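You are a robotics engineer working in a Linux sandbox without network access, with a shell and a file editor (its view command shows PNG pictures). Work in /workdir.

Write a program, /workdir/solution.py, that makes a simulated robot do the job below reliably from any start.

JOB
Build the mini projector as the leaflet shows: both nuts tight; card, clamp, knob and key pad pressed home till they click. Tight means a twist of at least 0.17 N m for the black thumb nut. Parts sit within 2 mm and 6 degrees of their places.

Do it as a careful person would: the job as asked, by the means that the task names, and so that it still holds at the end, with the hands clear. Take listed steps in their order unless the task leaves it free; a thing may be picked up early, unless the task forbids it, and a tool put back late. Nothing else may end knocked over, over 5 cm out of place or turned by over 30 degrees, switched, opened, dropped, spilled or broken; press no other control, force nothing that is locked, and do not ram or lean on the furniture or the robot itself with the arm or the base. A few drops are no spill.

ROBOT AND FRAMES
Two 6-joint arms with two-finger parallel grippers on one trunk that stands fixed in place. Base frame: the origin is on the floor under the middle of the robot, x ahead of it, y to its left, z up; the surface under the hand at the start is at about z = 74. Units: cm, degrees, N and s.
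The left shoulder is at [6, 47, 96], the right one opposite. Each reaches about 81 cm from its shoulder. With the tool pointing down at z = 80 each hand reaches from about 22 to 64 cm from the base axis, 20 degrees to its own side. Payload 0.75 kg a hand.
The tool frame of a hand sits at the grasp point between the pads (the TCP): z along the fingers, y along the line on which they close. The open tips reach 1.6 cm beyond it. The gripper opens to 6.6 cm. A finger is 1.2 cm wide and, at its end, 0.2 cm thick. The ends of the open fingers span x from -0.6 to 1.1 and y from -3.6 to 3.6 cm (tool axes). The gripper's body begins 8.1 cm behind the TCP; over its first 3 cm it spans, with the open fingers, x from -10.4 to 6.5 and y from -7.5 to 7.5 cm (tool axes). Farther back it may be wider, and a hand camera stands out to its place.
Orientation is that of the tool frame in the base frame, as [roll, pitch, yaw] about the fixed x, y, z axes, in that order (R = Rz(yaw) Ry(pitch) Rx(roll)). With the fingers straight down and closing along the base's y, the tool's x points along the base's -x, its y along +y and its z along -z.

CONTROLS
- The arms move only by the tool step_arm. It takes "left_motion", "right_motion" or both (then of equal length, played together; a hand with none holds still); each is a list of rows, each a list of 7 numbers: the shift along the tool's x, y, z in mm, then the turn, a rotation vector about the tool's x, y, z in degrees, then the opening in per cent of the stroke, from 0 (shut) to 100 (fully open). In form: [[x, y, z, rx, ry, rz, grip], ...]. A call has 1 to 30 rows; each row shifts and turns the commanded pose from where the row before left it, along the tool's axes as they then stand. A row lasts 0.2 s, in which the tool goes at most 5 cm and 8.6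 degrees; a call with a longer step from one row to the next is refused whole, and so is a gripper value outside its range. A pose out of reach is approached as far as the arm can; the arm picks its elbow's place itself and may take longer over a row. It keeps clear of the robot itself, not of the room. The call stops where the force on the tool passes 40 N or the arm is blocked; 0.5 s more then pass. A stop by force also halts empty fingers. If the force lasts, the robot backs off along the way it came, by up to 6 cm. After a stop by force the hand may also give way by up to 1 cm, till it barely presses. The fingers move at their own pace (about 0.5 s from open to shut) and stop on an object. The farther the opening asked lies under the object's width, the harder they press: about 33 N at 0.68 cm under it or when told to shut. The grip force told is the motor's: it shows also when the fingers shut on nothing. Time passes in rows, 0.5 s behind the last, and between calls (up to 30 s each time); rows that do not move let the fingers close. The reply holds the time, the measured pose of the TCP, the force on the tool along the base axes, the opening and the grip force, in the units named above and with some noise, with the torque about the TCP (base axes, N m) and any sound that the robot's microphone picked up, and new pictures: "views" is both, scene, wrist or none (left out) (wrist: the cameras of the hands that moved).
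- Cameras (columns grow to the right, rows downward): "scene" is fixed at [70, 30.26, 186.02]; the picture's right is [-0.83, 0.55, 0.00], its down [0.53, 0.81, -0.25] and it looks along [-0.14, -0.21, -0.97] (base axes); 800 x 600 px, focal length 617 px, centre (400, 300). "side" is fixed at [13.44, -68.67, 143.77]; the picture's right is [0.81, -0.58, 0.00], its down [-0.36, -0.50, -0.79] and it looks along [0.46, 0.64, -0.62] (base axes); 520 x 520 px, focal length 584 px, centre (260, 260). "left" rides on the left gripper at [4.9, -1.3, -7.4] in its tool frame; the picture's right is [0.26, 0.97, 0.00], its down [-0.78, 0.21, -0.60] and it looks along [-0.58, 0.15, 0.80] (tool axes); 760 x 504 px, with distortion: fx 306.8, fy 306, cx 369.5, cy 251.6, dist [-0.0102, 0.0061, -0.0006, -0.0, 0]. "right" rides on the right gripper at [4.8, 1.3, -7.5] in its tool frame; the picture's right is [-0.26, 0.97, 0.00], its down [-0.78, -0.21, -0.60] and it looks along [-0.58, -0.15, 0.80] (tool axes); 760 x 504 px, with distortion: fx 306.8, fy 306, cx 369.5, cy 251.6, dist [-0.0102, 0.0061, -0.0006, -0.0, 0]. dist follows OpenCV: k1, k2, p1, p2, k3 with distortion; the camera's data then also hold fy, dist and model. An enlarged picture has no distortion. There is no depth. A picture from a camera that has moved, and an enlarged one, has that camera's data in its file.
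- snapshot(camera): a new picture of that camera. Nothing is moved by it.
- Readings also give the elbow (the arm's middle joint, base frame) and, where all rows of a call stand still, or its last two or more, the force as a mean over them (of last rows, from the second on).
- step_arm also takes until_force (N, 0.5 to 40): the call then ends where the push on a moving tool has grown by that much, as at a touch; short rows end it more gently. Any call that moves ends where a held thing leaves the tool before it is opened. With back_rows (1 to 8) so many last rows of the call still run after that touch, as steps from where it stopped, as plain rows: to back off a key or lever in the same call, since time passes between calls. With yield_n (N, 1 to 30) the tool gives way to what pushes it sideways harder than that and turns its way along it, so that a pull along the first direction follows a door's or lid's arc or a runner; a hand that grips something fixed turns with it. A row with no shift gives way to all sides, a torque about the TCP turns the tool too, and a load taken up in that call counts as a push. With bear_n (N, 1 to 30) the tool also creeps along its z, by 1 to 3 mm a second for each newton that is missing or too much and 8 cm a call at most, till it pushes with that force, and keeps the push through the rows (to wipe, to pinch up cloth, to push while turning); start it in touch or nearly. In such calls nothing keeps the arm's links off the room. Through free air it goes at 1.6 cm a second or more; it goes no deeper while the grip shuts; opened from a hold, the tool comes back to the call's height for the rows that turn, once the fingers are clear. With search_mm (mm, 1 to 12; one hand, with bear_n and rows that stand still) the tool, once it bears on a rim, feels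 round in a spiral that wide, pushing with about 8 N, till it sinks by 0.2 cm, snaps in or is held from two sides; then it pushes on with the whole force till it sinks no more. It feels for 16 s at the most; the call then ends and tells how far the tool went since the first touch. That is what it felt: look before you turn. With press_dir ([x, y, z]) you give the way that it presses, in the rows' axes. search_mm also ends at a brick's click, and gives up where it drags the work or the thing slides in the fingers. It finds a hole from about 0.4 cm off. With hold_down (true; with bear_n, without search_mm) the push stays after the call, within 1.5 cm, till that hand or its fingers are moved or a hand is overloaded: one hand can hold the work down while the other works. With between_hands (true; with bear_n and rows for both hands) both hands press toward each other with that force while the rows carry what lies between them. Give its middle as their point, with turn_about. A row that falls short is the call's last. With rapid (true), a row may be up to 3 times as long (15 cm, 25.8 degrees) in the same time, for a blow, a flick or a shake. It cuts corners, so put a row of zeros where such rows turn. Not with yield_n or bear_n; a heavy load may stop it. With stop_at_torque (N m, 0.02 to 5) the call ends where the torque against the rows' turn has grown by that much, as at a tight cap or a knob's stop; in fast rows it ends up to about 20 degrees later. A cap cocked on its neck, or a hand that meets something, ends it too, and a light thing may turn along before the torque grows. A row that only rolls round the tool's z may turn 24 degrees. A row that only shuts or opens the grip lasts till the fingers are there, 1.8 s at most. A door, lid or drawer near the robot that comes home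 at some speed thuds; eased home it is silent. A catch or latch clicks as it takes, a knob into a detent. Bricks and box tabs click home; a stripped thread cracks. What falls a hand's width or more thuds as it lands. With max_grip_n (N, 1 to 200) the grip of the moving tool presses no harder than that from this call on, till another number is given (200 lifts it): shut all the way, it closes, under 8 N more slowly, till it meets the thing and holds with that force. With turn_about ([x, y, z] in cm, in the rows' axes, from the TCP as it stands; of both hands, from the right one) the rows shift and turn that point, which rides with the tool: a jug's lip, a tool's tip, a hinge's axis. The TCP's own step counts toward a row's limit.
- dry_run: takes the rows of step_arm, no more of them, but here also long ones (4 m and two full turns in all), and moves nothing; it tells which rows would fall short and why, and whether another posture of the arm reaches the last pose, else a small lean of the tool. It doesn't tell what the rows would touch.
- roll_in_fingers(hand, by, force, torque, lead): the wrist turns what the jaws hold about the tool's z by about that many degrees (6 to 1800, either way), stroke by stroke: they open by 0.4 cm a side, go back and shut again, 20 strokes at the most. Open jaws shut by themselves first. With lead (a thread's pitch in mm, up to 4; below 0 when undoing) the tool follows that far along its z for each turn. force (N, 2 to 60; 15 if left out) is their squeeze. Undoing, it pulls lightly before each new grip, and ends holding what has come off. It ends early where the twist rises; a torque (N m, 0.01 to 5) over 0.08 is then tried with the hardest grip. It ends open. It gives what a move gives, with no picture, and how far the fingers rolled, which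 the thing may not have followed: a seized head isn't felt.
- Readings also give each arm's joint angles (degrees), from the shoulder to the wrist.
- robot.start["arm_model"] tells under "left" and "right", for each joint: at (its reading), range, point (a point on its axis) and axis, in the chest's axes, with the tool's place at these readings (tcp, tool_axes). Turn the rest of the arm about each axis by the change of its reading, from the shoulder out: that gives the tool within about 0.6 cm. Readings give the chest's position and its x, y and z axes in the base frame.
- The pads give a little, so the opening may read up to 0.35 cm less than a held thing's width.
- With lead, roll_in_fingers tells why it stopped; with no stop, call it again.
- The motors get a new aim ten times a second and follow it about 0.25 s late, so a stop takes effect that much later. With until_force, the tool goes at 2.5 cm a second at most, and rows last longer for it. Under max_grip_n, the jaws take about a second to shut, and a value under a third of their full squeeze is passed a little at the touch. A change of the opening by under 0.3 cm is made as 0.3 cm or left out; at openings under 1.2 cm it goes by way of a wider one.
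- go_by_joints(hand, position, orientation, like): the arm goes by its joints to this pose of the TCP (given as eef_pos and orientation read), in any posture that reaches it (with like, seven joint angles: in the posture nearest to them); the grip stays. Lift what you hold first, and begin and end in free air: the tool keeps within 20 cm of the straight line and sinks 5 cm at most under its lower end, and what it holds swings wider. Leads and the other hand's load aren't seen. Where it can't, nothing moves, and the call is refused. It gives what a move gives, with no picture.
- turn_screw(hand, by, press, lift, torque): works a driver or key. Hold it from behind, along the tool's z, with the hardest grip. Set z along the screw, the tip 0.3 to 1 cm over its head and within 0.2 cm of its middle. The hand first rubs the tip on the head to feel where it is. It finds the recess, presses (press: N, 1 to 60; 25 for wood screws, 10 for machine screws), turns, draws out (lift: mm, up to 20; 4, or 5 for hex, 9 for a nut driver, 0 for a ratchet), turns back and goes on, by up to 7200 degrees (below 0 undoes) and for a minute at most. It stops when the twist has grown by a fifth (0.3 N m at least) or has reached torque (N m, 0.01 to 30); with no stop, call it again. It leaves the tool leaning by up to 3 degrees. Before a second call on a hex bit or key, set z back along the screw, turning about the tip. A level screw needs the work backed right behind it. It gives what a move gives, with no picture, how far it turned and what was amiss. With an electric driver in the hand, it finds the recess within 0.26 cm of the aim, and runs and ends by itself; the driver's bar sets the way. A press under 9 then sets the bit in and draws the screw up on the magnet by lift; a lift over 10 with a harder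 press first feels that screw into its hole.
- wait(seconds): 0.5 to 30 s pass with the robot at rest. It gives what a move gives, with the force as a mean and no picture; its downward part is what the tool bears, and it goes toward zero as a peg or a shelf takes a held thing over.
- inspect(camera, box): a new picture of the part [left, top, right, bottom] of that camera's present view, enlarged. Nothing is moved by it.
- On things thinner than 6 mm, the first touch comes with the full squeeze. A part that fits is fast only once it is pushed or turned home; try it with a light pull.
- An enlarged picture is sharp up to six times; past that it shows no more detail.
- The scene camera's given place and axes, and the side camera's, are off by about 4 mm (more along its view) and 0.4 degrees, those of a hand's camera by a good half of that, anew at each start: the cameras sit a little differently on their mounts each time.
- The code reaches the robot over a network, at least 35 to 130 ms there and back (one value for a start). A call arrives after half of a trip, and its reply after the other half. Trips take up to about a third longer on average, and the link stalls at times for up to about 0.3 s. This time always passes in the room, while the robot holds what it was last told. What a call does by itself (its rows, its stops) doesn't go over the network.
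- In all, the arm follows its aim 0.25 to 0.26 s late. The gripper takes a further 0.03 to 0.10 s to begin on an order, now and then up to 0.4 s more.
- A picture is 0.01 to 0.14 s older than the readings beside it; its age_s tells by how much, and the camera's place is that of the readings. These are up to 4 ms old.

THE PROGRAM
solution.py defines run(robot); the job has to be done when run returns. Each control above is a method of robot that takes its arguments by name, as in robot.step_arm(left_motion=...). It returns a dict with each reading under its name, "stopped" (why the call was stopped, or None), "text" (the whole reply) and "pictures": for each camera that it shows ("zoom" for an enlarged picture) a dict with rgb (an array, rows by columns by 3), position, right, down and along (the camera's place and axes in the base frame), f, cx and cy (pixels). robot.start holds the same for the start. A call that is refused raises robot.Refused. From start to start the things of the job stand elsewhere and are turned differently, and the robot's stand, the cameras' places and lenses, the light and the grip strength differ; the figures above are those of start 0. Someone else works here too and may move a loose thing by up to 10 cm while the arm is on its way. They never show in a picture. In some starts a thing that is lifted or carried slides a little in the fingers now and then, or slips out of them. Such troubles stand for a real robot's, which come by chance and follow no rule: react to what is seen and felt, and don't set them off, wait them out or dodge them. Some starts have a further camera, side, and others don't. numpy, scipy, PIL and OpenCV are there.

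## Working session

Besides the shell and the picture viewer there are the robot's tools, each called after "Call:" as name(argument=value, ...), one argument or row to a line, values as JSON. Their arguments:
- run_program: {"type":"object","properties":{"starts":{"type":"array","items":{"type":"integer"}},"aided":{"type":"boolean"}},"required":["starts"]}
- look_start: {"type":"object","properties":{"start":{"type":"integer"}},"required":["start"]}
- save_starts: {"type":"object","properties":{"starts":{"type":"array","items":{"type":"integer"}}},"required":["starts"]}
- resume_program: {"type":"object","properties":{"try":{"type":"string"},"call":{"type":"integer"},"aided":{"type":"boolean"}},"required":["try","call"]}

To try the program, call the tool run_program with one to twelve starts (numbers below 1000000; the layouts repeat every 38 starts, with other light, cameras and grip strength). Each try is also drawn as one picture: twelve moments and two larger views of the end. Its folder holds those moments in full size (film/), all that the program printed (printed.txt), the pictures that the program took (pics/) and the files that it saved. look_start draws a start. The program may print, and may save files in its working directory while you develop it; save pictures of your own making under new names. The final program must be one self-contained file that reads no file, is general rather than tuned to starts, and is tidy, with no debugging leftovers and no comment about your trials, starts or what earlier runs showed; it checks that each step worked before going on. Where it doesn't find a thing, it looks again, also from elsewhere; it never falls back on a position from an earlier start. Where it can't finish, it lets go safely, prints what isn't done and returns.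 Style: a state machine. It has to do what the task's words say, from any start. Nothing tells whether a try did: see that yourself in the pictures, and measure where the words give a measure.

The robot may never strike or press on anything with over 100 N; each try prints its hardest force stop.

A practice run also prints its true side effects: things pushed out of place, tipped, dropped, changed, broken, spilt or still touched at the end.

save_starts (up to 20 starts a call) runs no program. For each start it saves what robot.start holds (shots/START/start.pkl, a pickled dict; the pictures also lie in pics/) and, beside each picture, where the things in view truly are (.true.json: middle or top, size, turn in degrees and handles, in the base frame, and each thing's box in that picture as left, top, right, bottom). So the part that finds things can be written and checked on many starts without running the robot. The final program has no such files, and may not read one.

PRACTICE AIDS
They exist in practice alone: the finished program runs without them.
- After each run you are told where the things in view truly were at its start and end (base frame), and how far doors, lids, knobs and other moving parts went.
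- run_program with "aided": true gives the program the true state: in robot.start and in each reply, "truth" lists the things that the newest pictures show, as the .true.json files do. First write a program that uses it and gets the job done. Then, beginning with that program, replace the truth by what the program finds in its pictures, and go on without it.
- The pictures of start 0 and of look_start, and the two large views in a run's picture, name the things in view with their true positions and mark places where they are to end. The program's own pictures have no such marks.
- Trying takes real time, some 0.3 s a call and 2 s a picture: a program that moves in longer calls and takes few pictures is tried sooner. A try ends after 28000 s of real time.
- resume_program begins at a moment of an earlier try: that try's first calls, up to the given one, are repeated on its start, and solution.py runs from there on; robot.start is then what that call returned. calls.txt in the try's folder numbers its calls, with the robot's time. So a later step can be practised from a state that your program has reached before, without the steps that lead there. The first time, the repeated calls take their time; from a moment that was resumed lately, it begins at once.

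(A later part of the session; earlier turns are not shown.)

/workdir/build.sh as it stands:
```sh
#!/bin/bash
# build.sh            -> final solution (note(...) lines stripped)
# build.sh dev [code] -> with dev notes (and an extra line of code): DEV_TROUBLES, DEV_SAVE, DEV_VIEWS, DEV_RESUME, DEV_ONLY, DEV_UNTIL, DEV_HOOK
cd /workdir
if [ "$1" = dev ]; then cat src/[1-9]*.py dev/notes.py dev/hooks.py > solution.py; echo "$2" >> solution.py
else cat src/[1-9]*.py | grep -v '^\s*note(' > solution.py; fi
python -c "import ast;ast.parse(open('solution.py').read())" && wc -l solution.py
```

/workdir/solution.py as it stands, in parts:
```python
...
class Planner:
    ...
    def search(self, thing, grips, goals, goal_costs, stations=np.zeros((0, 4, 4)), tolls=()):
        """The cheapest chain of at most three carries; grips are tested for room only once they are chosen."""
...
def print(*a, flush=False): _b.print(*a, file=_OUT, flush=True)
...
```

Call:
run_program(
  starts=[39,115,47,53],
  aided=true,
)

```text
start 39: the program ran to its end; ended at 1337 s after 784 calls; force stops 0; side effects: none; picture: runs/048_start39/film.png
truly, at the start (base frame, cm): projector chassis middle [31.9, 19.1, 77.5], turned -86.0 degrees; finned lamp block middle [59.6, 47.8, 76.2], turned 2.0 degrees; reflector funnel middle [32.0, 58.1, 76.2], turned 31.0 degrees; grooved lens plate middle [40.5, 52.4, 76.8], turned -85.0 degrees; orange heat filter middle [41.2, 44.4, 76.8], turned -85.0 degrees; blue picture panel middle [40.2, 56.4, 76.8], turned -85.0 degrees; grooved lens plate middle [41.5, 40.4, 76.8], turned -85.0 degrees; green framed mirror middle [40.9, 48.4, 76.8], turned -85.0 degrees; cooling fan middle [47.4, 19.0, 76.0], turned -84.0 degrees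; green main board middle [52.0, 6.2, 75.0], turned -17.0 degrees; speaker middle [47.7, 29.9, 75.1], turned -27.0 degrees; projector lens middle [21.8, 0.9, 75.8], turned 134.0 degrees; white projector cover middle [49.2, -12.0, 77.4], turned 93.0 degrees; red driver card middle [31.5, 40.7, 75.8], turned -101.0 degrees; yellow lens clamp middle [21.0, 16.7, 74.6], turned 89.0 degrees; black thumb nut middle [20.1, 8.7, 74.6], turned -101.0 degrees
truly, at the end (base frame, cm): projector chassis middle [32.0, 19.5, 77.5], turned -81.0 degrees; finned lamp block middle [33.2, 27.4, 77.0], turned -81.0 degrees; reflector funnel middle [33.6, 24.5, 77.0], turned -81.0 degrees; grooved lens plate middle [34.0, 22.2, 77.0], turned -81.0 degrees; orange heat filter middle [34.3, 20.8, 77.0], turned -81.0 degrees; blue picture panel middle [34.5, 19.4, 77.0], turned -81.0 degrees; grooved lens plate middle [34.7, 18.1, 77.0], turned -81.0 degrees; green framed mirror middle [35.3, 14.1, 77.0], turned -36.0 degrees; cooling fan middle [27.7, 25.5, 76.8], turned 99.0 degrees; green main board middle [28.1, 21.8, 76.3], turned -81.0 degrees; speaker middle [28.8, 17.7, 75.9], turned -81.0 degrees; projector lens middle [28.3, 13.1, 77.4], turned -82.0 degrees; white projector cover middle [32.0, 19.5, 79.0], turned -81.0 degrees; red driver card middle [29.1, 22.3, 76.9], turned 99.0 degrees; yellow lens clamp middle [30.8, 13.4, 77.2], turned -81.0 degrees; black thumb nut middle [25.8, 27.0, 80.6], turned 176.0 degrees

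start 115: the program ran to its end; ended at 1228 s after 752 calls; force stops 0; side effects: none; picture: runs/048_start115/film.png
truly, at the start (base frame, cm): projector chassis middle [31.9, 19.1, 77.5], turned -86.0 degrees; finned lamp block middle [59.6, 47.9, 76.2], turned 2.0 degrees; reflector funnel middle [32.0, 58.2, 76.2], turned 31.0 degrees; grooved lens plate middle [40.5, 52.4, 76.8], turned -85.0 degrees; orange heat filter middle [41.2, 44.4, 76.8], turned -85.0 degrees; blue picture panel middle [40.2, 56.4, 76.8], turned -85.0 degrees; grooved lens plate middle [41.5, 40.4, 76.8], turned -85.0 degrees; green framed mirror middle [40.9, 48.4, 76.8], turned -85.0 degrees; cooling fan middle [47.4, 19.0, 76.0], turned -84.0 degrees; green main board middle [52.0, 6.2, 75.0], turned -17.0 degrees; speaker middle [47.7, 29.9, 75.1], turned -27.0 degrees; projector lens middle [21.8, 0.9, 75.8], turned 134.0 degrees; white projector cover middle [49.2, -12.0, 77.4], turned 93.0 degrees; red driver card middle [31.5, 40.7, 75.8], turned -101.0 degrees; yellow lens clamp middle [21.0, 16.7, 74.6], turned 89.0 degrees; black thumb nut middle [20.1, 8.7, 74.6], turned -101.0 degrees
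truly, at the end (base frame, cm): projector chassis middle [31.1, 19.9, 77.5], turned -89.0 degrees; finned lamp block middle [33.4, 27.6, 77.0], turned -89.0 degrees; reflector funnel middle [33.4, 24.6, 77.0], turned -89.0 degrees; grooved lens plate middle [33.5, 22.3, 77.0], turned -89.0 degrees; orange heat filter middle [33.5, 20.9, 77.0], turned -89.0 degrees; blue picture panel middle [33.5, 19.5, 77.0], turned -89.0 degrees; grooved lens plate middle [33.5, 18.1, 77.0], turned -89.0 degrees; green framed mirror middle [33.6, 14.1, 77.0], turned -44.0 degrees; cooling fan middle [27.7, 26.4, 76.8], turned 91.0 degrees; green main board middle [27.6, 22.7, 76.3], turned -89.0 degrees; speaker middle [27.6, 18.5, 75.9], turned -89.0 degrees; projector lens middle [26.5, 14.0, 77.4], turned -89.0 degrees; white projector cover middle [31.1, 19.9, 79.0], turned -89.0 degrees; red driver card middle [28.7, 23.1, 76.8], turned 90.0 degrees; yellow lens clamp middle [29.1, 14.0, 77.2], turned -89.0 degrees; black thumb nut middle [26.0, 28.2, 80.6], turned 156.0 degrees

start 47: the program ran to its end; ended at 1350 s after 786 calls; force stops 0; side effects: none; picture: runs/048_start47/film.png
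truly, at the start (base frame, cm): projector chassis middle [47.2, 16.1, 77.5], turned -1.0 degrees; finned lamp block middle [41.3, 27.4, 76.2], turned 118.0 degrees; reflector funnel middle [62.4, 25.0, 76.2], turned -72.0 degrees; grooved lens plate middle [53.0, 46.0, 76.8], turned -90.0 degrees; orange heat filter middle [53.0, 38.0, 76.8], turned -90.0 degrees; blue picture panel middle [53.0, 50.0, 76.8], turned -90.0 degrees; grooved lens plate middle [53.0, 34.0, 76.8], turned -90.0 degrees; green framed mirror middle [53.0, 42.0, 76.8], turned -90.0 degrees; cooling fan middle [57.7, 2.8, 76.0], turned 156.0 degrees; green main board middle [44.3, 35.0, 75.0], turned -47.0 degrees; speaker middle [30.8, 21.9, 75.1], turned 119.0 degrees; projector lens middle [29.0, -2.4, 75.8], turned 26.0 degrees; white projector cover middle [58.2, -17.7, 77.4], turned -81.0 degrees; red driver card middle [33.0, 35.6, 75.8], turned -61.0 degrees; yellow lens clamp middle [28.6, -14.7, 74.6], turned 128.0 degrees; black thumb nut middle [39.6, -27.3, 74.6], turned -75.0 degrees
truly, at the end (base frame, cm): projector chassis middle [35.6, 6.5, 77.5], turned -149.0 degrees; finned lamp block middle [43.5, 8.4, 77.0], turned -149.0 degrees; reflector funnel middle [40.9, 6.9, 77.0], turned -149.0 degrees; grooved lens plate middle [38.9, 5.8, 77.0], turned -149.0 degrees; orange heat filter middle [37.7, 5.0, 77.0], turned -149.0 degrees; blue picture panel middle [36.5, 4.3, 77.0], turned -149.0 degrees; grooved lens plate middle [35.3, 3.6, 77.0], turned -149.0 degrees; green framed mirror middle [31.9, 1.5, 77.0], turned -104.0 degrees; cooling fan middle [39.6, 12.7, 76.8], turned -149.0 degrees; green main board middle [36.3, 11.0, 76.3], turned -149.0 degrees; speaker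 middle [32.7, 8.9, 75.9], turned 31.0 degrees; projector lens middle [28.3, 7.5, 77.4], turned -149.0 degrees; white projector cover middle [35.6, 6.6, 79.0], turned -149.0 degrees; red driver card middle [37.2, 10.3, 76.8], turned 31.0 degrees; yellow lens clamp middle [29.6, 5.3, 77.2], turned -149.0 degrees; black thumb nut middle [40.2, 15.1, 80.6], turned 37.0 degrees

start 53: the program ran to its end; ended at 1098 s after 643 calls; force stops 0; side effects: none; picture: runs/048_start53/film.png
truly, at the start (base frame, cm): projector chassis middle [45.0, 3.0, 77.5], turned -90.0 degrees; finned lamp block middle [67.1, 29.4, 76.2], turned 155.0 degrees; reflector funnel middle [56.1, 2.9, 76.2], turned 64.0 degrees; grooved lens plate middle [51.5, 35.6, 76.8], turned -94.0 degrees; orange heat filter middle [50.9, 27.6, 76.8], turned -94.0 degrees; blue picture panel middle [51.8, 39.6, 76.8], turned -94.0 degrees; grooved lens plate middle [50.6, 23.6, 76.8], turned -94.0 degrees; green framed mirror middle [51.2, 31.6, 76.8], turned -94.0 degrees; cooling fan middle [29.0, 43.3, 76.0], turned -73.0 degrees; green main board middle [61.0, 39.2, 75.0], turned 130.0 degrees; speaker middle [34.0, 35.8, 75.1], turned 177.0 degrees; projector lens middle [51.1, -11.2, 75.8], turned -106.0 degrees; white projector cover middle [50.8, -31.5, 77.4], turned -175.0 degrees; red driver card middle [33.3, 18.2, 75.8], turned -99.0 degrees; yellow lens clamp middle [32.0, -17.8, 74.6], turned 100.0 degrees; black thumb nut middle [31.8, 8.2, 74.6], turned -111.0 degrees
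truly, at the end (base frame, cm): projector chassis middle [35.8, 2.6, 77.5], turned 5.0 degrees; finned lamp block middle [27.9, 4.3, 77.0], turned 5.0 degrees; reflector funnel middle [30.8, 4.5, 77.0], turned 5.0 degrees; grooved lens plate middle [33.2, 4.7, 77.0], turned 5.0 degrees; orange heat filter middle [34.5, 4.9, 77.0], turned 5.0 degrees; blue picture panel middle [35.9, 5.0, 77.0], turned 5.0 degrees; grooved lens plate middle [37.3, 5.1, 77.0], turned -175.0 degrees; green framed mirror middle [41.3, 5.5, 77.0], turned 50.0 degrees; cooling fan middle [29.5, -1.3, 76.8], turned 5.0 degrees; green main board middle [33.2, -1.2, 76.3], turned 5.0 degrees; speaker middle [37.4, -0.8, 75.9], turned -175.0 degrees; projector lens middle [41.9, -1.6, 77.4], turned 4.0 degrees; white projector cover middle [35.7, 2.5, 79.0], turned 5.0 degrees; red driver card middle [32.7, -0.1, 76.8], turned -176.0 degrees; yellow lens clamp middle [41.7, 1.0, 77.2], turned -175.0 degrees; black thumb nut middle [43.6, 8.3, 80.6], turned -140.0 degrees
```

```bash
cd /workdir/dev; python short.py 048; grep -h "VERIFY #" ../runs/048_start*/log.txt | awk '{print $3,$4,$5,$6,$7,$8,$NF}' | sort | awk '{k=$1" "$2} {print}' | head -90
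```

```text
39 t1329 cpu125 snaps 4 nuts ['2166/0.28', '2175/0.32'] | the projector is built | ROCK1:blue; ROCK2:blue; ROCK1:blue*3; ROCK1:lens; c482 lift: right arm held thing left tool; ROCK1:cover; ROCK2:cover
47 t1341 cpu123 snaps 4 nuts ['2251/0.27', '2176/0.25'] | the projector is built | c490 grasp: nut has moved; c513 screw: nut is not tight yet; c599 approach: nut is not where it was
53 t1089 cpu97 snaps 4 nuts ['2167/0.27', '2166/0.26'] | the projector is built | ROCK1:lens; ROCK2:lens
115 t1219 cpu112 snaps 4 nuts ['2175/0.27', '2242/0.26'] | the projector is built | 
blue plate snug 0.46 loose 0.46 0.06
blue plate snug 0.47 loose 0.47 0.10
blue plate snug 0.48 loose 0.57 0.06
blue plate snug 0.52 loose 0.43 0.05
blue plate snug 0.56 loose 0.58 0.10
board snug 0.40 loose 0.40 [-0.4 0.05
board snug 0.50 loose 0.51 [-0.4 0.06
board snug 0.55 loose 0.55 [0.1 0.00
board snug 0.59 loose 0.60 [0.0 0.03
cover snug 0.55 loose 0.64 [-0.3 0.11
cover snug 0.58 loose 0.58 [-0.6 0.05
cover snug 0.60 loose 0.61 [-1.0 0.01
cover snug 0.62 loose 0.66 [-0.6 0.03
fan snug 0.43 loose 0.46 [0.4 0.17
fan snug 0.44 loose 0.47 [-0.7 0.01
fan snug 0.45 loose 0.48 [-0.9 0.03
fan snug 0.47 loose 0.49 [-0.2 0.03
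funnel snug 0.54 loose 0.51 [-0.4 0.07
funnel snug 0.54 loose 0.53 [-0.4 0.15
funnel snug 0.67 loose 0.69 [-0.2 0.11
funnel snug 0.74 loose 0.76 [0.3 0.03
lamp snug 0.59 loose 0.58 [0.2 0.17
lamp snug 0.61 loose 0.59 [-0.3 0.15
lamp snug 0.65 loose 0.65 [-0.1 0.19
lamp snug 0.71 loose 0.72 [-0.2 0.18
lens snug 0.48 loose 0.48 [-0.2 0.18
lens snug 0.48 loose 0.53 [-0.5 0.05
lens snug 0.49 loose 0.50 [-1.4 0.08
lens snug 0.49 loose 0.51 [-1.0 0.05
mirror snug 0.53 loose 0.53 [-0.2 0.04
mirror snug 0.57 loose 0.57 [-0.3 0.06
mirror snug 0.59 loose 0.59 [-0.2 0.04
mirror snug 0.60 loose 0.60 [-0.5 0.03
nut snug 0.43 loose 0.42 [0.8 0.46
nut snug 0.44 loose 0.44 [-0.1 0.20
nut snug 0.44 loose 0.52 [0.5 0.46
nut snug 0.45 loose 0.53 [0.1 0.27
nut snug 0.46 loose 0.48 [1.6 0.23
nut snug 0.50 loose 0.53 [0.5 0.23
nut snug 0.53 loose 0.57 [-0.6 0.68
nut snug 0.54 loose 0.56 [0.3 0.43
orange plate snug 0.55 loose 0.57 0.02
orange plate snug 0.56 loose 0.57 0.05
orange plate snug 0.57 loose 0.59 0.03
orange plate snug 0.59 loose 0.62 0.02
speaker snug 0.49 loose 0.54 [-1.1 0.04
speaker snug 0.52 loose 0.49 [-1.4 0.02
speaker snug 0.53 loose 0.54 [-1.2 0.16
speaker snug 0.59 loose 0.62 [-1.2 0.07
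white plate snug 0.66 loose 0.66 0.08
white plate snug 0.68 loose 0.70 0.08
white plate snug 0.70 loose 0.72 0.05
white plate snug 0.70 loose 0.73 0.08
white plate snug 0.70 loose 0.73 0.08
white plate snug 0.71 loose 0.71 0.05
white plate snug 0.71 loose 0.73 0.09
white plate snug 0.74 loose 0.75 0.10
```

```bash
cd /workdir; ./build.sh; cp solution.py data/solution_049.py
python - <<'E'
import ast,re,collections
src=open('solution.py').read(); t=ast.parse(src)
names=collections.Counter(re.findall(r'[A-Za-z_]\w*',src))
defs=[]
for n in ast.walk(t):
    if isinstance(n,(ast.FunctionDef,ast.ClassDef)): defs.append(n.name)
    if isinstance(n,ast.Name) and isinstance(n.ctx,ast.Store): defs.append(n.id)
    if isinstance(n,ast.Attribute) and isinstance(n.ctx,ast.Store): defs.append(n.attr)
    if isinstance(n,ast.arg): defs.append(n.arg)
print(sorted({d for d in defs if names[d]<2}))
# locals stored but never loaded
for f in ast.walk(t):
    if isinstance(f,ast.FunctionDef):
        st={n.id for n in ast.walk(f) if isinstance(n,ast.Name) and isinstance(n.ctx,ast.Store)}
        ld={n.id for n in ast.walk(f) if isinstance(n,ast.Name) and isinstance(n.ctx,ast.Load)}
        if st-ld-{'_'}: print(f.name,st-ld-{'_'})
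print([l for l in src.split('\n') if re.search(r'truth|DEV_|open\(|pickle|note\(|trial|start \d',l)])
print(max(len(l) for l in src.split('\n')))
E
head -30 solution.py
```

```text
2859 solution.py
[]
['    def rate(trials, table):', '        u = np.clip(trials @ steps_u + (cells + 0.5), 0, width - 1).astype(np.int32)', '        v = np.clip(trials @ steps_v + (cells + 0.5), 0, width - 1).astype(np.int32)', '        return table.ravel().take(base + v * width + u).sum(1) - 0.004 * (trials ** 2).sum(1)', '    trials = (rng.standard_normal((2500, 6)) * 1.25).astype(np.float32)', '    trials[0] = 0', '            copies = np.repeat(trials, 1000 // len(trials), 0)', '            trials = np.vstack([trials, copies + rng.standard_normal(copies.shape) @ jitter.T]).astype(np.float32)', '        scores = rate(trials, table)', '            best.append((scores.max(), trials[scores.argmax()]))', '            apart = trials - best[-1][1]', '        trials = np.array([t for _, t in best])']
158
import collections
import copy
import functools
import itertools
import math
import types

import cv2
import numpy as np
from scipy.spatial import ConvexHull, KDTree
from scipy.spatial.transform import Rotation

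TABLE = 74.0
HANDS = ("left", "right")
UP = np.array([0.0, 0.0, 1.0])
DEG = math.pi / 180


# ---------------------------------------------------------------- rigid poses (4 x 4, cm)

def shift(x=0.0, y=0.0, z=0.0):
    T = np.eye(4)
    T[:3, 3] = x, y, z
    return T


def turn(axis, degrees):
    """Rotation about the x (0), y (1) or z (2) axis."""
    c, s = math.cos(degrees * DEG), math.sin(degrees * DEG)
    i, j = (axis + 1) % 3, (axis + 2) % 3
```

Call:
run_program(
  starts=[125,126,127,128,129,130,131,132,133,134,135,136],
)

```text
start 125: the program ran to its end; ended at 1185 s after 703 calls; force stops 0; side effects: none; picture: runs/049_start125/film.png
truly, at the start (base frame, cm): projector chassis middle [49.8, 12.9, 77.5], turned 1.0 degrees; finned lamp block middle [33.8, 39.2, 76.2], turned -95.0 degrees; reflector funnel middle [28.4, 45.4, 76.2], turned -39.0 degrees; grooved lens plate middle [47.3, 51.0, 76.8], turned -79.0 degrees; orange heat filter middle [48.8, 43.1, 76.8], turned -79.0 degrees; blue picture panel middle [46.5, 54.9, 76.8], turned -79.0 degrees; grooved lens plate middle [49.5, 39.2, 76.8], turned -79.0 degrees; green framed mirror middle [48.0, 47.1, 76.8], turned -79.0 degrees; cooling fan middle [64.2, 28.6, 76.0], turned 11.0 degrees; green main board middle [34.5, 10.0, 75.0], turned -110.0 degrees; speaker middle [37.2, 23.1, 75.1], turned 132.0 degrees; projector lens middle [30.0, 0.3, 75.8], turned -131.0 degrees; white projector cover middle [62.4, -23.9, 77.4], turned -77.0 degrees; red driver card middle [29.6, 29.0, 75.8], turned -67.0 degrees; yellow lens clamp middle [37.0, -16.3, 74.6], turned -107.0 degrees; black thumb nut middle [55.7, -2.6, 74.6], turned -109.0 degrees
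truly, at the end (base frame, cm): projector chassis middle [35.3, 7.4, 77.5], turned -160.0 degrees; finned lamp block middle [43.3, 7.8, 77.0], turned -160.0 degrees; reflector funnel middle [40.5, 6.8, 77.0], turned -160.0 degrees; grooved lens plate middle [38.3, 6.0, 77.0], turned -160.0 degrees; orange heat filter middle [37.0, 5.5, 77.0], turned -160.0 degrees; blue picture panel middle [35.7, 5.0, 77.0], turned -160.0 degrees; grooved lens plate middle [34.4, 4.6, 77.0], turned -160.0 degrees; green framed mirror middle [30.6, 3.2, 77.0], turned -115.0 degrees; cooling fan middle [40.4, 12.8, 76.8], turned 20.0 degrees; green main board middle [36.8, 11.7, 76.3], turned -160.0 degrees; speaker middle [32.9, 10.3, 75.9], turned -161.0 degrees; projector lens middle [28.2, 9.9, 77.4], turned -160.0 degrees; white projector cover middle [35.3, 7.5, 79.0], turned -160.0 degrees; red driver card middle [37.6, 10.8, 76.8], turned 20.0 degrees; yellow lens clamp middle [29.1, 7.5, 77.2], turned -160.0 degrees; black thumb nut middle [41.5, 15.0, 80.6], turned -71.0 degrees
grasp: the lens has moved
approach: the lens is not where it was
the projector is built

start 126: the program ran to its end; ended at 1139 s after 743 calls; force stops 0; side effects: none; picture: runs/049_start126/film.png
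truly, at the start (base frame, cm): projector chassis middle [51.2, -0.2, 77.5], turned 171.0 degrees; finned lamp block middle [31.7, 32.7, 76.2], turned -96.0 degrees; reflector funnel middle [42.1, 12.2, 76.2], turned 162.0 degrees; grooved lens plate middle [53.4, 27.8, 76.8], turned -77.0 degrees; orange heat filter middle [55.2, 20.0, 76.8], turned -77.0 degrees; blue picture panel middle [52.5, 31.7, 76.8], turned -77.0 degrees; grooved lens plate middle [56.1, 16.1, 76.8], turned -77.0 degrees; green framed mirror middle [54.3, 23.9, 76.8], turned -77.0 degrees; cooling fan middle [37.0, 8.8, 76.0], turned 15.0 degrees; green main board middle [59.0, 38.6, 75.0], turned -175.0 degrees; speaker middle [35.3, 16.2, 75.1], turned 32.0 degrees; projector lens middle [39.7, -25.5, 75.8], turned 81.0 degrees; white projector cover middle [60.8, -31.1, 77.4], turned -41.0 degrees; red driver card middle [29.3, 12.4, 75.8], turned -67.0 degrees; yellow lens clamp middle [35.2, -39.7, 74.6], turned -80.0 degrees; black thumb nut middle [55.7, -12.7, 74.6], turned -150.0 degrees
truly, at the end (base frame, cm): projector chassis middle [34.1, -1.2, 77.5], turned -81.0 degrees; finned lamp block middle [35.3, 6.7, 77.0], turned -81.0 degrees; reflector funnel middle [35.8, 3.8, 77.0], turned -81.0 degrees; grooved lens plate middle [36.2, 1.5, 77.0], turned -81.0 degrees; orange heat filter middle [36.3, 0.1, 77.0], turned -81.0 degrees; blue picture panel middle [36.6, -1.3, 77.0], turned 99.0 degrees; grooved lens plate middle [36.8, -2.7, 77.0], turned -81.0 degrees; green framed mirror middle [37.4, -6.6, 77.0], turned -36.0 degrees; cooling fan middle [29.9, 4.7, 76.8], turned -81.0 degrees; green main board middle [30.2, 1.1, 76.3], turned -81.0 degrees; speaker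 middle [30.9, -3.1, 75.9], turned -81.0 degrees; projector lens middle [30.4, -7.7, 77.4], turned -81.0 degrees; white projector cover middle [34.2, -1.2, 79.0], turned -81.0 degrees; red driver card middle [31.3, 1.7, 76.8], turned -81.0 degrees; yellow lens clamp middle [33.0, -7.3, 77.2], turned -81.0 degrees; black thumb nut middle [40.4, -8.6, 80.6], turned 98.0 degrees
the projector is built

start 127: the program ran to its end; ended at 1362 s after 805 calls; force stops 0; side effects: none; picture: runs/049_start127/film.png
truly, at the start (base frame, cm): projector chassis middle [51.7, -2.3, 77.5], turned -176.0 degrees; finned lamp block middle [39.8, 32.6, 76.2], turned 65.0 degrees; reflector funnel middle [40.2, 9.4, 76.2], turned 26.0 degrees; grooved lens plate middle [62.0, 33.6, 76.8], turned -79.0 degrees; orange heat filter middle [63.5, 25.7, 76.8], turned -79.0 degrees; blue picture panel middle [61.3, 37.5, 76.8], turned -79.0 degrees; grooved lens plate middle [64.3, 21.8, 76.8], turned -79.0 degrees; green framed mirror middle [62.8, 29.7, 76.8], turned -79.0 degrees; cooling fan middle [51.4, 8.3, 76.0], turned -97.0 degrees; green main board middle [66.3, 9.2, 75.0], turned -158.0 degrees; speaker middle [36.1, 41.3, 75.1], turned 13.0 degrees; projector lens middle [68.4, -8.6, 75.8], turned -72.0 degrees; white projector cover middle [61.6, -24.7, 77.4], turned -95.0 degrees; red driver card middle [44.5, 22.7, 75.8], turned -113.0 degrees; yellow lens clamp middle [36.4, -0.8, 74.6], turned 113.0 degrees; black thumb nut middle [50.4, -27.1, 74.6], turned 99.0 degrees
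truly, at the end (base frame, cm): projector chassis middle [35.0, -0.1, 77.5], turned -93.0 degrees; finned lamp block middle [37.8, 7.5, 77.0], turned -93.0 degrees; reflector funnel middle [37.7, 4.5, 77.0], turned -93.0 degrees; grooved lens plate middle [37.6, 2.2, 77.0], turned -93.0 degrees; orange heat filter middle [37.5, 0.8, 77.0], turned -93.0 degrees; blue picture panel middle [37.4, -0.6, 77.0], turned -93.0 degrees; grooved lens plate middle [37.3, -2.0, 77.0], turned -93.0 degrees; green framed mirror middle [37.1, -6.0, 77.0], turned -48.0 degrees; cooling fan middle [32.1, 6.7, 76.8], turned 87.0 degrees; green main board middle [31.7, 3.0, 76.3], turned -93.0 degrees; speaker middle [31.5, -1.2, 75.9], turned 87.0 degrees; projector lens middle [30.0, -5.6, 77.4], turned -92.0 degrees; white projector cover middle [34.9, -0.1, 79.0], turned -93.0 degrees; red driver card middle [32.8, 3.3, 76.8], turned 87.0 degrees; yellow lens clamp middle [32.6, -5.7, 77.2], turned 87.0 degrees; black thumb nut middle [39.6, -8.6, 80.6], turned -30.0 degrees
grasp: the clamp has moved
approach: the clamp is not where it was
the projector is built

start 128: the program ran to its end; ended at 1212 s after 713 calls; force stops 0; side effects: none; picture: runs/049_start128/film.png
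truly, at the start (base frame, cm): projector chassis middle [42.5, 1.0, 77.5], turned 96.0 degrees; finned lamp block middle [44.7, 29.9, 76.2], turned -33.0 degrees; reflector funnel middle [42.9, 42.5, 76.2], turned 62.0 degrees; grooved lens plate middle [53.7, 31.4, 76.8], turned -92.0 degrees; orange heat filter middle [53.3, 23.4, 76.8], turned -92.0 degrees; blue picture panel middle [53.8, 35.4, 76.8], turned -92.0 degrees; grooved lens plate middle [53.1, 19.4, 76.8], turned -92.0 degrees; green framed mirror middle [53.5, 27.4, 76.8], turned -92.0 degrees; cooling fan middle [58.2, 1.1, 76.0], turned 168.0 degrees; green main board middle [42.0, 22.7, 75.0], turned 39.0 degrees; speaker middle [24.9, 29.6, 75.1], turned 144.0 degrees; projector lens middle [55.1, -6.6, 75.8], turned -56.0 degrees; white projector cover middle [51.7, -37.0, 77.4], turned 51.0 degrees; red driver card middle [25.7, 20.4, 75.8], turned -76.0 degrees; yellow lens clamp middle [25.7, 6.8, 74.6], turned -23.0 degrees; black thumb nut middle [48.3, -18.6, 74.6], turned 76.0 degrees
truly, at the end (base frame, cm): projector chassis middle [35.2, -3.0, 77.5], turned -75.0 degrees; finned lamp block middle [35.5, 5.0, 77.0], turned -75.0 degrees; reflector funnel middle [36.3, 2.2, 77.0], turned -74.0 degrees; grooved lens plate middle [36.9, -0.1, 77.0], turned 106.0 degrees; orange heat filter middle [37.3, -1.4, 77.0], turned -74.0 degrees; blue picture panel middle [37.6, -2.8, 77.0], turned 105.0 degrees; grooved lens plate middle [38.0, -4.1, 77.0], turned -74.0 degrees; green framed mirror middle [39.0, -8.0, 77.0], turned -30.0 degrees; cooling fan middle [30.3, 2.5, 76.8], turned -75.0 degrees; green main board middle [31.1, -1.2, 76.3], turned -74.0 degrees; speaker middle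 [32.2, -5.2, 75.9], turned -75.0 degrees; projector lens middle [32.2, -9.9, 77.4], turned -75.0 degrees; white projector cover middle [35.1, -3.0, 79.0], turned -74.0 degrees; red driver card middle [32.0, -0.5, 76.8], turned -75.0 degrees; yellow lens clamp middle [34.7, -9.2, 77.2], turned 106.0 degrees; black thumb nut middle [42.2, -9.7, 80.6], turned 8.0 degrees
insert: the lens has turned in the fingers
the projector is built

start 129: the program ran to its end; ended at 1158 s after 693 calls; force stops 0; side effects: none; picture: runs/049_start129/film.png
truly, at the start (base frame, cm): projector chassis middle [45.0, 3.0, 77.5], turned -90.0 degrees; finned lamp block middle [67.1, 29.4, 76.2], turned 155.0 degrees; reflector funnel middle [56.1, 2.9, 76.2], turned 64.0 degrees; grooved lens plate middle [51.5, 35.6, 76.8], turned -94.0 degrees; orange heat filter middle [50.9, 27.6, 76.8], turned -94.0 degrees; blue picture panel middle [51.8, 39.6, 76.8], turned -94.0 degrees; grooved lens plate middle [50.6, 23.6, 76.8], turned -94.0 degrees; green framed mirror middle [51.2, 31.6, 76.8], turned -94.0 degrees; cooling fan middle [29.0, 43.3, 76.0], turned -73.0 degrees; green main board middle [61.0, 39.2, 75.0], turned 130.0 degrees; speaker middle [34.0, 35.8, 75.1], turned 177.0 degrees; projector lens middle [51.1, -11.2, 75.8], turned -106.0 degrees; white projector cover middle [50.8, -31.5, 77.4], turned -175.0 degrees; red driver card middle [33.3, 18.2, 75.8], turned -99.0 degrees; yellow lens clamp middle [32.0, -17.8, 74.6], turned 100.0 degrees; black thumb nut middle [31.8, 8.2, 74.6], turned -111.0 degrees
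truly, at the end (base frame, cm): projector chassis middle [32.6, 2.6, 77.5], turned -88.0 degrees; finned lamp block middle [34.7, 10.4, 77.0], turned -88.0 degrees; reflector funnel middle [34.8, 7.4, 77.0], turned -88.0 degrees; grooved lens plate middle [34.9, 5.1, 77.0], turned -88.0 degrees; orange heat filter middle [34.9, 3.7, 77.0], turned -88.0 degrees; blue picture panel middle [35.0, 2.3, 77.0], turned -88.0 degrees; grooved lens plate middle [35.0, 0.9, 77.0], turned -88.0 degrees; green framed mirror middle [35.2, -3.1, 77.0], turned 137.0 degrees; cooling fan middle [29.0, 9.1, 76.8], turned 92.0 degrees; green main board middle [29.0, 5.3, 76.3], turned -88.0 degrees; speaker middle [29.1, 1.2, 75.9], turned 92.0 degrees; projector lens middle [28.1, -3.4, 77.4], turned -88.0 degrees; white projector cover middle [32.5, 2.6, 79.0], turned -88.0 degrees; red driver card middle [30.0, 5.8, 76.8], turned 92.0 degrees; yellow lens clamp middle [30.7, -3.3, 77.3], turned -89.0 degrees; black thumb nut middle [27.3, 10.8, 80.6], turned 33.0 degrees
grasp: the keypad has moved
approach: the keypad is not where it was
the projector is built

start 130: the program ran to its end; ended at 1074 s after 698 calls; force stops 0; side effects: none; picture: runs/049_start130/film.png
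truly, at the start (base frame, cm): projector chassis middle [41.2, -10.3, 77.5], turned 178.0 degrees; finned lamp block middle [54.6, 7.9, 76.2], turned -32.0 degrees; reflector funnel middle [28.1, 33.1, 76.2], turned -2.0 degrees; grooved lens plate middle [45.9, 29.7, 76.8], turned -90.0 degrees; orange heat filter middle [45.9, 21.7, 76.8], turned -90.0 degrees; blue picture panel middle [45.8, 33.7, 76.8], turned -90.0 degrees; grooved lens plate middle [45.9, 17.7, 76.8], turned -90.0 degrees; green framed mirror middle [45.9, 25.7, 76.8], turned -90.0 degrees; cooling fan middle [33.1, 25.8, 76.0], turned -8.0 degrees; green main board middle [62.2, -11.4, 75.0], turned 124.0 degrees; speaker middle [28.3, 0.3, 75.1], turned -158.0 degrees; projector lens middle [46.6, 1.4, 75.8], turned 119.0 degrees; white projector cover middle [58.8, -30.5, 77.4], turned -88.0 degrees; red driver card middle [35.5, 16.7, 75.8], turned -61.0 degrees; yellow lens clamp middle [36.2, 2.9, 74.6], turned 154.0 degrees; black thumb nut middle [49.0, -35.7, 74.6], turned -109.0 degrees
truly, at the end (base frame, cm): projector chassis middle [33.4, -3.4, 77.5], turned -76.0 degrees; finned lamp block middle [33.7, 4.6, 77.0], turned -76.0 degrees; reflector funnel middle [34.5, 1.8, 77.0], turned -76.0 degrees; grooved lens plate middle [35.0, -0.5, 77.0], turned -76.0 degrees; orange heat filter middle [35.4, -1.8, 77.0], turned -76.0 degrees; blue picture panel middle [35.7, -3.2, 77.0], turned 104.0 degrees; grooved lens plate middle [36.1, -4.5, 77.0], turned -76.0 degrees; green framed mirror middle [37.1, -8.4, 77.0], turned -30.0 degrees; cooling fan middle [28.5, 2.2, 76.8], turned -76.0 degrees; green main board middle [29.2, -1.4, 76.3], turned -75.0 degrees; speaker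 middle [30.3, -5.5, 75.9], turned -76.0 degrees; projector lens middle [30.3, -10.1, 77.4], turned -76.0 degrees; white projector cover middle [33.3, -3.3, 79.0], turned -76.0 degrees; red driver card middle [30.2, -0.7, 76.8], turned -76.0 degrees; yellow lens clamp middle [32.8, -9.5, 77.2], turned -76.0 degrees; black thumb nut middle [26.4, 3.5, 80.6], turned -162.0 degrees
the projector is built

start 131: the program ran to its end; ended at 1480 s after 849 calls; force stops 0; side effects: none; picture: runs/049_start131/film.png
truly, at the start (base frame, cm): projector chassis middle [48.6, -6.7, 77.5], turned -177.0 degrees; finned lamp block middle [38.8, 21.6, 76.2], turned 103.0 degrees; reflector funnel middle [33.8, -3.9, 76.2], turned -68.0 degrees; grooved lens plate middle [52.9, 26.2, 76.8], turned -84.0 degrees; orange heat filter middle [53.8, 18.3, 76.8], turned -84.0 degrees; blue picture panel middle [52.5, 30.2, 76.8], turned -84.0 degrees; grooved lens plate middle [54.2, 14.3, 76.8], turned -84.0 degrees; green framed mirror middle [53.4, 22.3, 76.8], turned -84.0 degrees; cooling fan middle [46.3, 38.3, 76.0], turned 138.0 degrees; green main board middle [43.6, 28.1, 75.0], turned 42.0 degrees; speaker middle [63.6, -3.7, 75.1], turned 15.0 degrees; projector lens middle [33.2, -27.1, 75.8], turned -140.0 degrees; white projector cover middle [66.9, -30.3, 77.4], turned -80.0 degrees; red driver card middle [40.2, 7.1, 75.8], turned -68.0 degrees; yellow lens clamp middle [33.4, -11.4, 74.6], turned 22.0 degrees; black thumb nut middle [47.1, -19.3, 74.6], turned -101.0 degrees
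truly, at the end (base frame, cm): projector chassis middle [31.1, -9.3, 77.5], turned -85.0 degrees; finned lamp block middle [32.8, -1.4, 77.0], turned -85.0 degrees; reflector funnel middle [33.0, -4.3, 77.0], turned -85.0 degrees; grooved lens plate middle [33.2, -6.7, 77.0], turned 95.0 degrees; orange heat filter middle [33.4, -8.1, 77.0], turned -85.0 degrees; blue picture panel middle [33.5, -9.5, 77.0], turned 96.0 degrees; grooved lens plate middle [33.7, -10.9, 77.0], turned -85.0 degrees; green framed mirror middle [34.1, -14.8, 77.0], turned 140.0 degrees; cooling fan middle [27.2, -3.0, 76.8], turned 95.0 degrees; green main board middle [27.3, -6.7, 76.3], turned -84.0 degrees; speaker middle [27.7, -10.9, 75.9], turned -85.0 degrees; projector lens middle [27.0, -15.5, 77.4], turned -84.0 degrees; white projector cover middle [31.0, -9.3, 79.0], turned -84.0 degrees; red driver card middle [28.4, -6.2, 76.8], turned -86.0 degrees; yellow lens clamp middle [29.5, -15.3, 77.3], turned -84.0 degrees; black thumb nut middle [25.3, -1.4, 80.6], turned -154.0 degrees
grasp: the keypad has moved
approach: the keypad is not where it was
insert: the lens has turned in the fingers
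insert: the lens has turned in the fingers
the projector is built

start 132: the program ran to its end; ended at 1160 s after 735 calls; force stops 0; side effects: none; picture: runs/049_start132/film.png
truly, at the start (base frame, cm): projector chassis middle [51.2, 4.7, 77.5], turned -98.0 degrees; finned lamp block middle [69.4, 20.0, 76.2], turned 1.0 degrees; reflector funnel middle [49.0, 37.6, 76.2], turned -173.0 degrees; grooved lens plate middle [56.6, 38.0, 76.8], turned -90.0 degrees; orange heat filter middle [56.7, 30.0, 76.8], turned -90.0 degrees; blue picture panel middle [56.6, 42.0, 76.8], turned -90.0 degrees; grooved lens plate middle [56.7, 26.0, 76.8], turned -90.0 degrees; green framed mirror middle [56.7, 34.0, 76.8], turned -90.0 degrees; cooling fan middle [34.6, 14.1, 76.0], turned 69.0 degrees; green main board middle [37.7, 20.1, 75.0], turned -10.0 degrees; speaker middle [71.0, 37.6, 75.1], turned -57.0 degrees; projector lens middle [66.4, 8.5, 75.8], turned 135.0 degrees; white projector cover middle [69.5, -30.4, 77.4], turned 52.0 degrees; red driver card middle [46.2, 25.7, 75.8], turned -79.0 degrees; yellow lens clamp middle [37.4, 0.6, 74.6], turned 55.0 degrees; black thumb nut middle [54.0, -39.7, 74.6], turned -103.0 degrees
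truly, at the end (base frame, cm): projector chassis middle [38.1, 6.2, 77.5], turned -127.0 degrees; finned lamp block middle [44.7, 10.8, 77.0], turned -127.0 degrees; reflector funnel middle [42.9, 8.5, 77.0], turned -127.0 degrees; grooved lens plate middle [41.5, 6.6, 77.0], turned -127.0 degrees; orange heat filter middle [40.6, 5.5, 77.0], turned -127.0 degrees; blue picture panel middle [39.8, 4.4, 77.0], turned 52.0 degrees; grooved lens plate middle [38.9, 3.3, 77.0], turned -128.0 degrees; green framed mirror middle [36.5, 0.1, 77.0], turned -83.0 degrees; cooling fan middle [39.5, 13.4, 76.8], turned -127.0 degrees; green main board middle [37.1, 10.6, 76.3], turned -128.0 degrees; speaker middle [34.5, 7.3, 75.9], turned 53.0 degrees; projector lens middle [30.8, 4.5, 77.4], turned -127.0 degrees; white projector cover middle [38.0, 6.2, 79.0], turned -127.0 degrees; red driver card middle [38.2, 10.3, 76.8], turned -128.0 degrees; yellow lens clamp middle [32.9, 2.9, 77.2], turned -128.0 degrees; black thumb nut middle [37.0, -3.4, 80.6], turned -106.0 degrees
insert: the lens has turned in the fingers
screw: the nut is not tight yet
the projector is built

start 133: the program ran to its end; ended at 1153 s after 741 calls; force stops 0; side effects: none; picture: runs/049_start133/film.png
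truly, at the start (base frame, cm): projector chassis middle [38.7, 10.9, 77.5], turned -94.0 degrees; finned lamp block middle [53.0, 16.2, 76.2], turned 152.0 degrees; reflector funnel middle [51.0, 53.1, 76.2], turned 4.0 degrees; grooved lens plate middle [48.0, 41.0, 76.8], turned -90.0 degrees; orange heat filter middle [48.0, 33.0, 76.8], turned -90.0 degrees; blue picture panel middle [48.0, 45.0, 76.8], turned -90.0 degrees; grooved lens plate middle [48.0, 29.0, 76.8], turned -90.0 degrees; green framed mirror middle [48.0, 37.0, 76.8], turned -90.0 degrees; cooling fan middle [26.0, 34.6, 76.0], turned -156.0 degrees; green main board middle [34.8, 29.5, 75.0], turned 61.0 degrees; speaker middle [43.9, 52.4, 75.1], turned 117.0 degrees; projector lens middle [53.5, 2.4, 75.8], turned 26.0 degrees; white projector cover middle [49.5, -29.6, 77.4], turned -98.0 degrees; red driver card middle [25.9, 23.9, 75.8], turned -79.0 degrees; yellow lens clamp middle [24.6, 6.0, 74.6], turned 73.0 degrees; black thumb nut middle [50.5, -7.2, 74.6], turned -50.0 degrees
truly, at the end (base frame, cm): projector chassis middle [33.9, 6.9, 77.5], turned -107.0 degrees; finned lamp block middle [38.4, 13.5, 77.0], turned -107.0 degrees; reflector funnel middle [37.6, 10.7, 77.0], turned -107.0 degrees; grooved lens plate middle [36.9, 8.5, 77.0], turned -107.0 degrees; orange heat filter middle [36.5, 7.2, 77.0], turned -107.0 degrees; blue picture panel middle [36.1, 5.8, 77.0], turned 73.0 degrees; grooved lens plate middle [35.6, 4.5, 77.0], turned 73.0 degrees; green framed mirror middle [34.5, 0.7, 77.0], turned -62.0 degrees; cooling fan middle [32.6, 14.2, 76.8], turned 73.0 degrees; green main board middle [31.4, 10.7, 76.3], turned -107.0 degrees; speaker middle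 [30.2, 6.7, 75.9], turned 73.0 degrees; projector lens middle [27.7, 2.8, 77.4], turned -107.0 degrees; white projector cover middle [33.8, 6.9, 79.0], turned -107.0 degrees; red driver card middle [32.6, 10.8, 76.8], turned 72.0 degrees; yellow lens clamp middle [30.2, 2.0, 77.2], turned -108.0 degrees; black thumb nut middle [36.2, -2.5, 80.6], turned -163.0 degrees
insert: the lens has turned in the fingers
the projector is built

start 134: the program ran to its end; ended at 1106 s after 695 calls; force stops 0; side effects: none; picture: runs/049_start134/film.png
truly, at the start (base frame, cm): projector chassis middle [38.3, 8.6, 77.5], turned -88.0 degrees; finned lamp block middle [28.5, 36.5, 76.2], turned -149.0 degrees; reflector funnel middle [56.5, 38.8, 76.2], turned -161.0 degrees; grooved lens plate middle [48.6, 44.1, 76.8], turned -92.0 degrees; orange heat filter middle [48.4, 36.1, 76.8], turned -92.0 degrees; blue picture panel middle [48.7, 48.1, 76.8], turned -92.0 degrees; grooved lens plate middle [48.3, 32.1, 76.8], turned -92.0 degrees; green framed mirror middle [48.5, 40.1, 76.8], turned -92.0 degrees; cooling fan middle [32.0, 46.2, 76.0], turned 178.0 degrees; green main board middle [55.5, 12.0, 75.0], turned -117.0 degrees; speaker middle [40.2, 23.2, 75.1], turned -4.0 degrees; projector lens middle [31.7, -26.6, 75.8], turned -33.0 degrees; white projector cover middle [49.1, -24.4, 77.4], turned 177.0 degrees; red driver card middle [25.9, 18.4, 75.8], turned -62.0 degrees; yellow lens clamp middle [51.7, 3.5, 74.6], turned 99.0 degrees; black thumb nut middle [26.1, -12.9, 74.6], turned 13.0 degrees
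truly, at the end (base frame, cm): projector chassis middle [30.9, 3.2, 77.5], turned -151.0 degrees; finned lamp block middle [38.8, 4.8, 77.0], turned -151.0 degrees; reflector funnel middle [36.2, 3.4, 77.0], turned -151.0 degrees; grooved lens plate middle [34.1, 2.3, 77.0], turned -151.0 degrees; orange heat filter middle [32.9, 1.6, 77.0], turned -151.0 degrees; blue picture panel middle [31.7, 0.9, 77.0], turned -151.0 degrees; grooved lens plate middle [30.4, 0.2, 77.0], turned -151.0 degrees; green framed mirror middle [27.0, -1.7, 77.0], turned -106.0 degrees; cooling fan middle [35.1, 9.3, 76.8], turned 29.0 degrees; green main board middle [31.7, 7.7, 76.3], turned -151.0 degrees; speaker middle [28.0, 5.7, 75.9], turned -151.0 degrees; projector lens middle [23.5, 4.6, 77.4], turned -151.0 degrees; white projector cover middle [30.9, 3.2, 79.0], turned -151.0 degrees; yellow lens clamp middle [24.8, 2.2, 77.2], turned -151.0 degrees; black thumb nut middle [26.0, -5.2, 80.6], turned 61.0 degrees; black thumb nut middle [35.8, 11.6, 80.6], turned -110.0 degrees
the projector is built

start 135: the program ran to its end; ended at 1070 s after 689 calls; force stops 0; side effects: none; picture: runs/049_start135/film.png
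truly, at the start (base frame, cm): projector chassis middle [29.5, 13.7, 77.5], turned -4.0 degrees; finned lamp block middle [37.7, 53.8, 76.2], turned -1.0 degrees; reflector funnel middle [49.2, 41.4, 76.2], turned -142.0 degrees; grooved lens plate middle [36.2, 40.5, 76.8], turned -90.0 degrees; orange heat filter middle [36.2, 32.5, 76.8], turned -90.0 degrees; blue picture panel middle [36.2, 44.5, 76.8], turned -90.0 degrees; grooved lens plate middle [36.3, 28.5, 76.8], turned -90.0 degrees; green framed mirror middle [36.2, 36.5, 76.8], turned -90.0 degrees; cooling fan middle [28.2, 46.4, 76.0], turned 102.0 degrees; green main board middle [47.7, 18.3, 75.0], turned 8.0 degrees; speaker middle [55.8, 46.6, 75.1], turned -88.0 degrees; projector lens middle [30.1, -10.5, 76.5], turned -90.0 degrees; white projector cover middle [47.8, -14.1, 77.4], turned -86.0 degrees; red driver card middle [25.9, 27.1, 75.8], turned -87.0 degrees; yellow lens clamp middle [20.7, -13.4, 74.6], turned 103.0 degrees; black thumb nut middle [50.6, -35.1, 74.6], turned 154.0 degrees
truly, at the end (base frame, cm): projector chassis middle [32.9, 4.5, 77.5], turned -107.0 degrees; finned lamp block middle [37.5, 11.2, 77.0], turned -107.0 degrees; reflector funnel middle [36.6, 8.3, 77.0], turned -108.0 degrees; grooved lens plate middle [35.9, 6.1, 77.0], turned -107.0 degrees; orange heat filter middle [35.5, 4.7, 77.0], turned -107.0 degrees; blue picture panel middle [35.1, 3.5, 77.0], turned 73.0 degrees; grooved lens plate middle [34.7, 2.1, 77.0], turned 73.0 degrees; green framed mirror middle [33.5, -1.7, 77.0], turned 118.0 degrees; cooling fan middle [31.7, 11.8, 76.8], turned -107.0 degrees; green main board middle [30.4, 8.4, 76.3], turned -107.0 degrees; speaker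 middle [29.2, 4.3, 75.9], turned -107.0 degrees; projector lens middle [26.7, 0.4, 77.4], turned -107.0 degrees; white projector cover middle [32.9, 4.6, 79.0], turned -107.0 degrees; red driver card middle [31.6, 8.4, 76.8], turned 72.0 degrees; yellow lens clamp middle [29.2, -0.4, 77.2], turned 73.0 degrees; black thumb nut middle [35.2, -4.9, 80.6], turned 115.0 degrees
the projector is built

start 136: the program ran to its end; ended at 1210 s after 710 calls; force stops 0; side effects: none; picture: runs/049_start136/film.png
truly, at the start (base frame, cm): projector chassis middle [36.8, -0.9, 77.5], turned -102.0 degrees; finned lamp block middle [27.3, 34.0, 76.2], turned -180.0 degrees; reflector funnel middle [37.2, 35.8, 76.2], turned -133.0 degrees; grooved lens plate middle [50.7, 34.6, 76.8], turned -88.0 degrees; orange heat filter middle [51.0, 26.6, 76.8], turned -88.0 degrees; blue picture panel middle [50.6, 38.6, 76.8], turned -88.0 degrees; grooved lens plate middle [51.1, 22.6, 76.8], turned -88.0 degrees; green framed mirror middle [50.8, 30.6, 76.8], turned -88.0 degrees; cooling fan middle [57.9, -5.1, 76.0], turned 179.0 degrees; green main board middle [50.8, 5.2, 75.0], turned -73.0 degrees; speaker middle [59.5, 26.0, 75.1], turned -104.0 degrees; projector lens middle [52.1, -9.5, 75.8], turned -14.0 degrees; white projector cover middle [50.7, -31.5, 77.4], turned -69.0 degrees; red driver card middle [23.3, 8.6, 75.8], turned -81.0 degrees; yellow lens clamp middle [33.8, -28.5, 74.6], turned 173.0 degrees; black thumb nut middle [23.8, -22.0, 74.6], turned 37.0 degrees
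truly, at the end (base frame, cm): projector chassis middle [34.0, -2.2, 77.5], turned -71.0 degrees; finned lamp block middle [33.8, 5.8, 77.0], turned -71.0 degrees; reflector funnel middle [34.8, 3.0, 77.0], turned -71.0 degrees; grooved lens plate middle [35.5, 0.8, 77.0], turned -71.0 degrees; orange heat filter middle [36.0, -0.5, 77.0], turned 109.0 degrees; blue picture panel middle [36.4, -1.9, 77.0], turned 109.0 degrees; grooved lens plate middle [36.9, -3.2, 77.0], turned 109.0 degrees; green framed mirror middle [38.2, -7.0, 77.0], turned 154.0 degrees; cooling fan middle [28.8, 2.9, 76.8], turned -71.0 degrees; green main board middle [29.8, -0.6, 76.3], turned -71.0 degrees; speaker middle [31.2, -4.6, 75.9], turned -71.0 degrees; projector lens middle [31.5, -9.3, 77.4], turned -72.0 degrees; white projector cover middle [34.0, -2.2, 79.0], turned -71.0 degrees; red driver card middle [30.7, 0.1, 76.8], turned 107.0 degrees; yellow lens clamp middle [34.0, -8.4, 77.2], turned -71.0 degrees; black thumb nut middle [41.5, -8.5, 80.6], turned -6.0 degrees
grasp: the nut has moved
approach: the nut is not where it was
the projector is built
```

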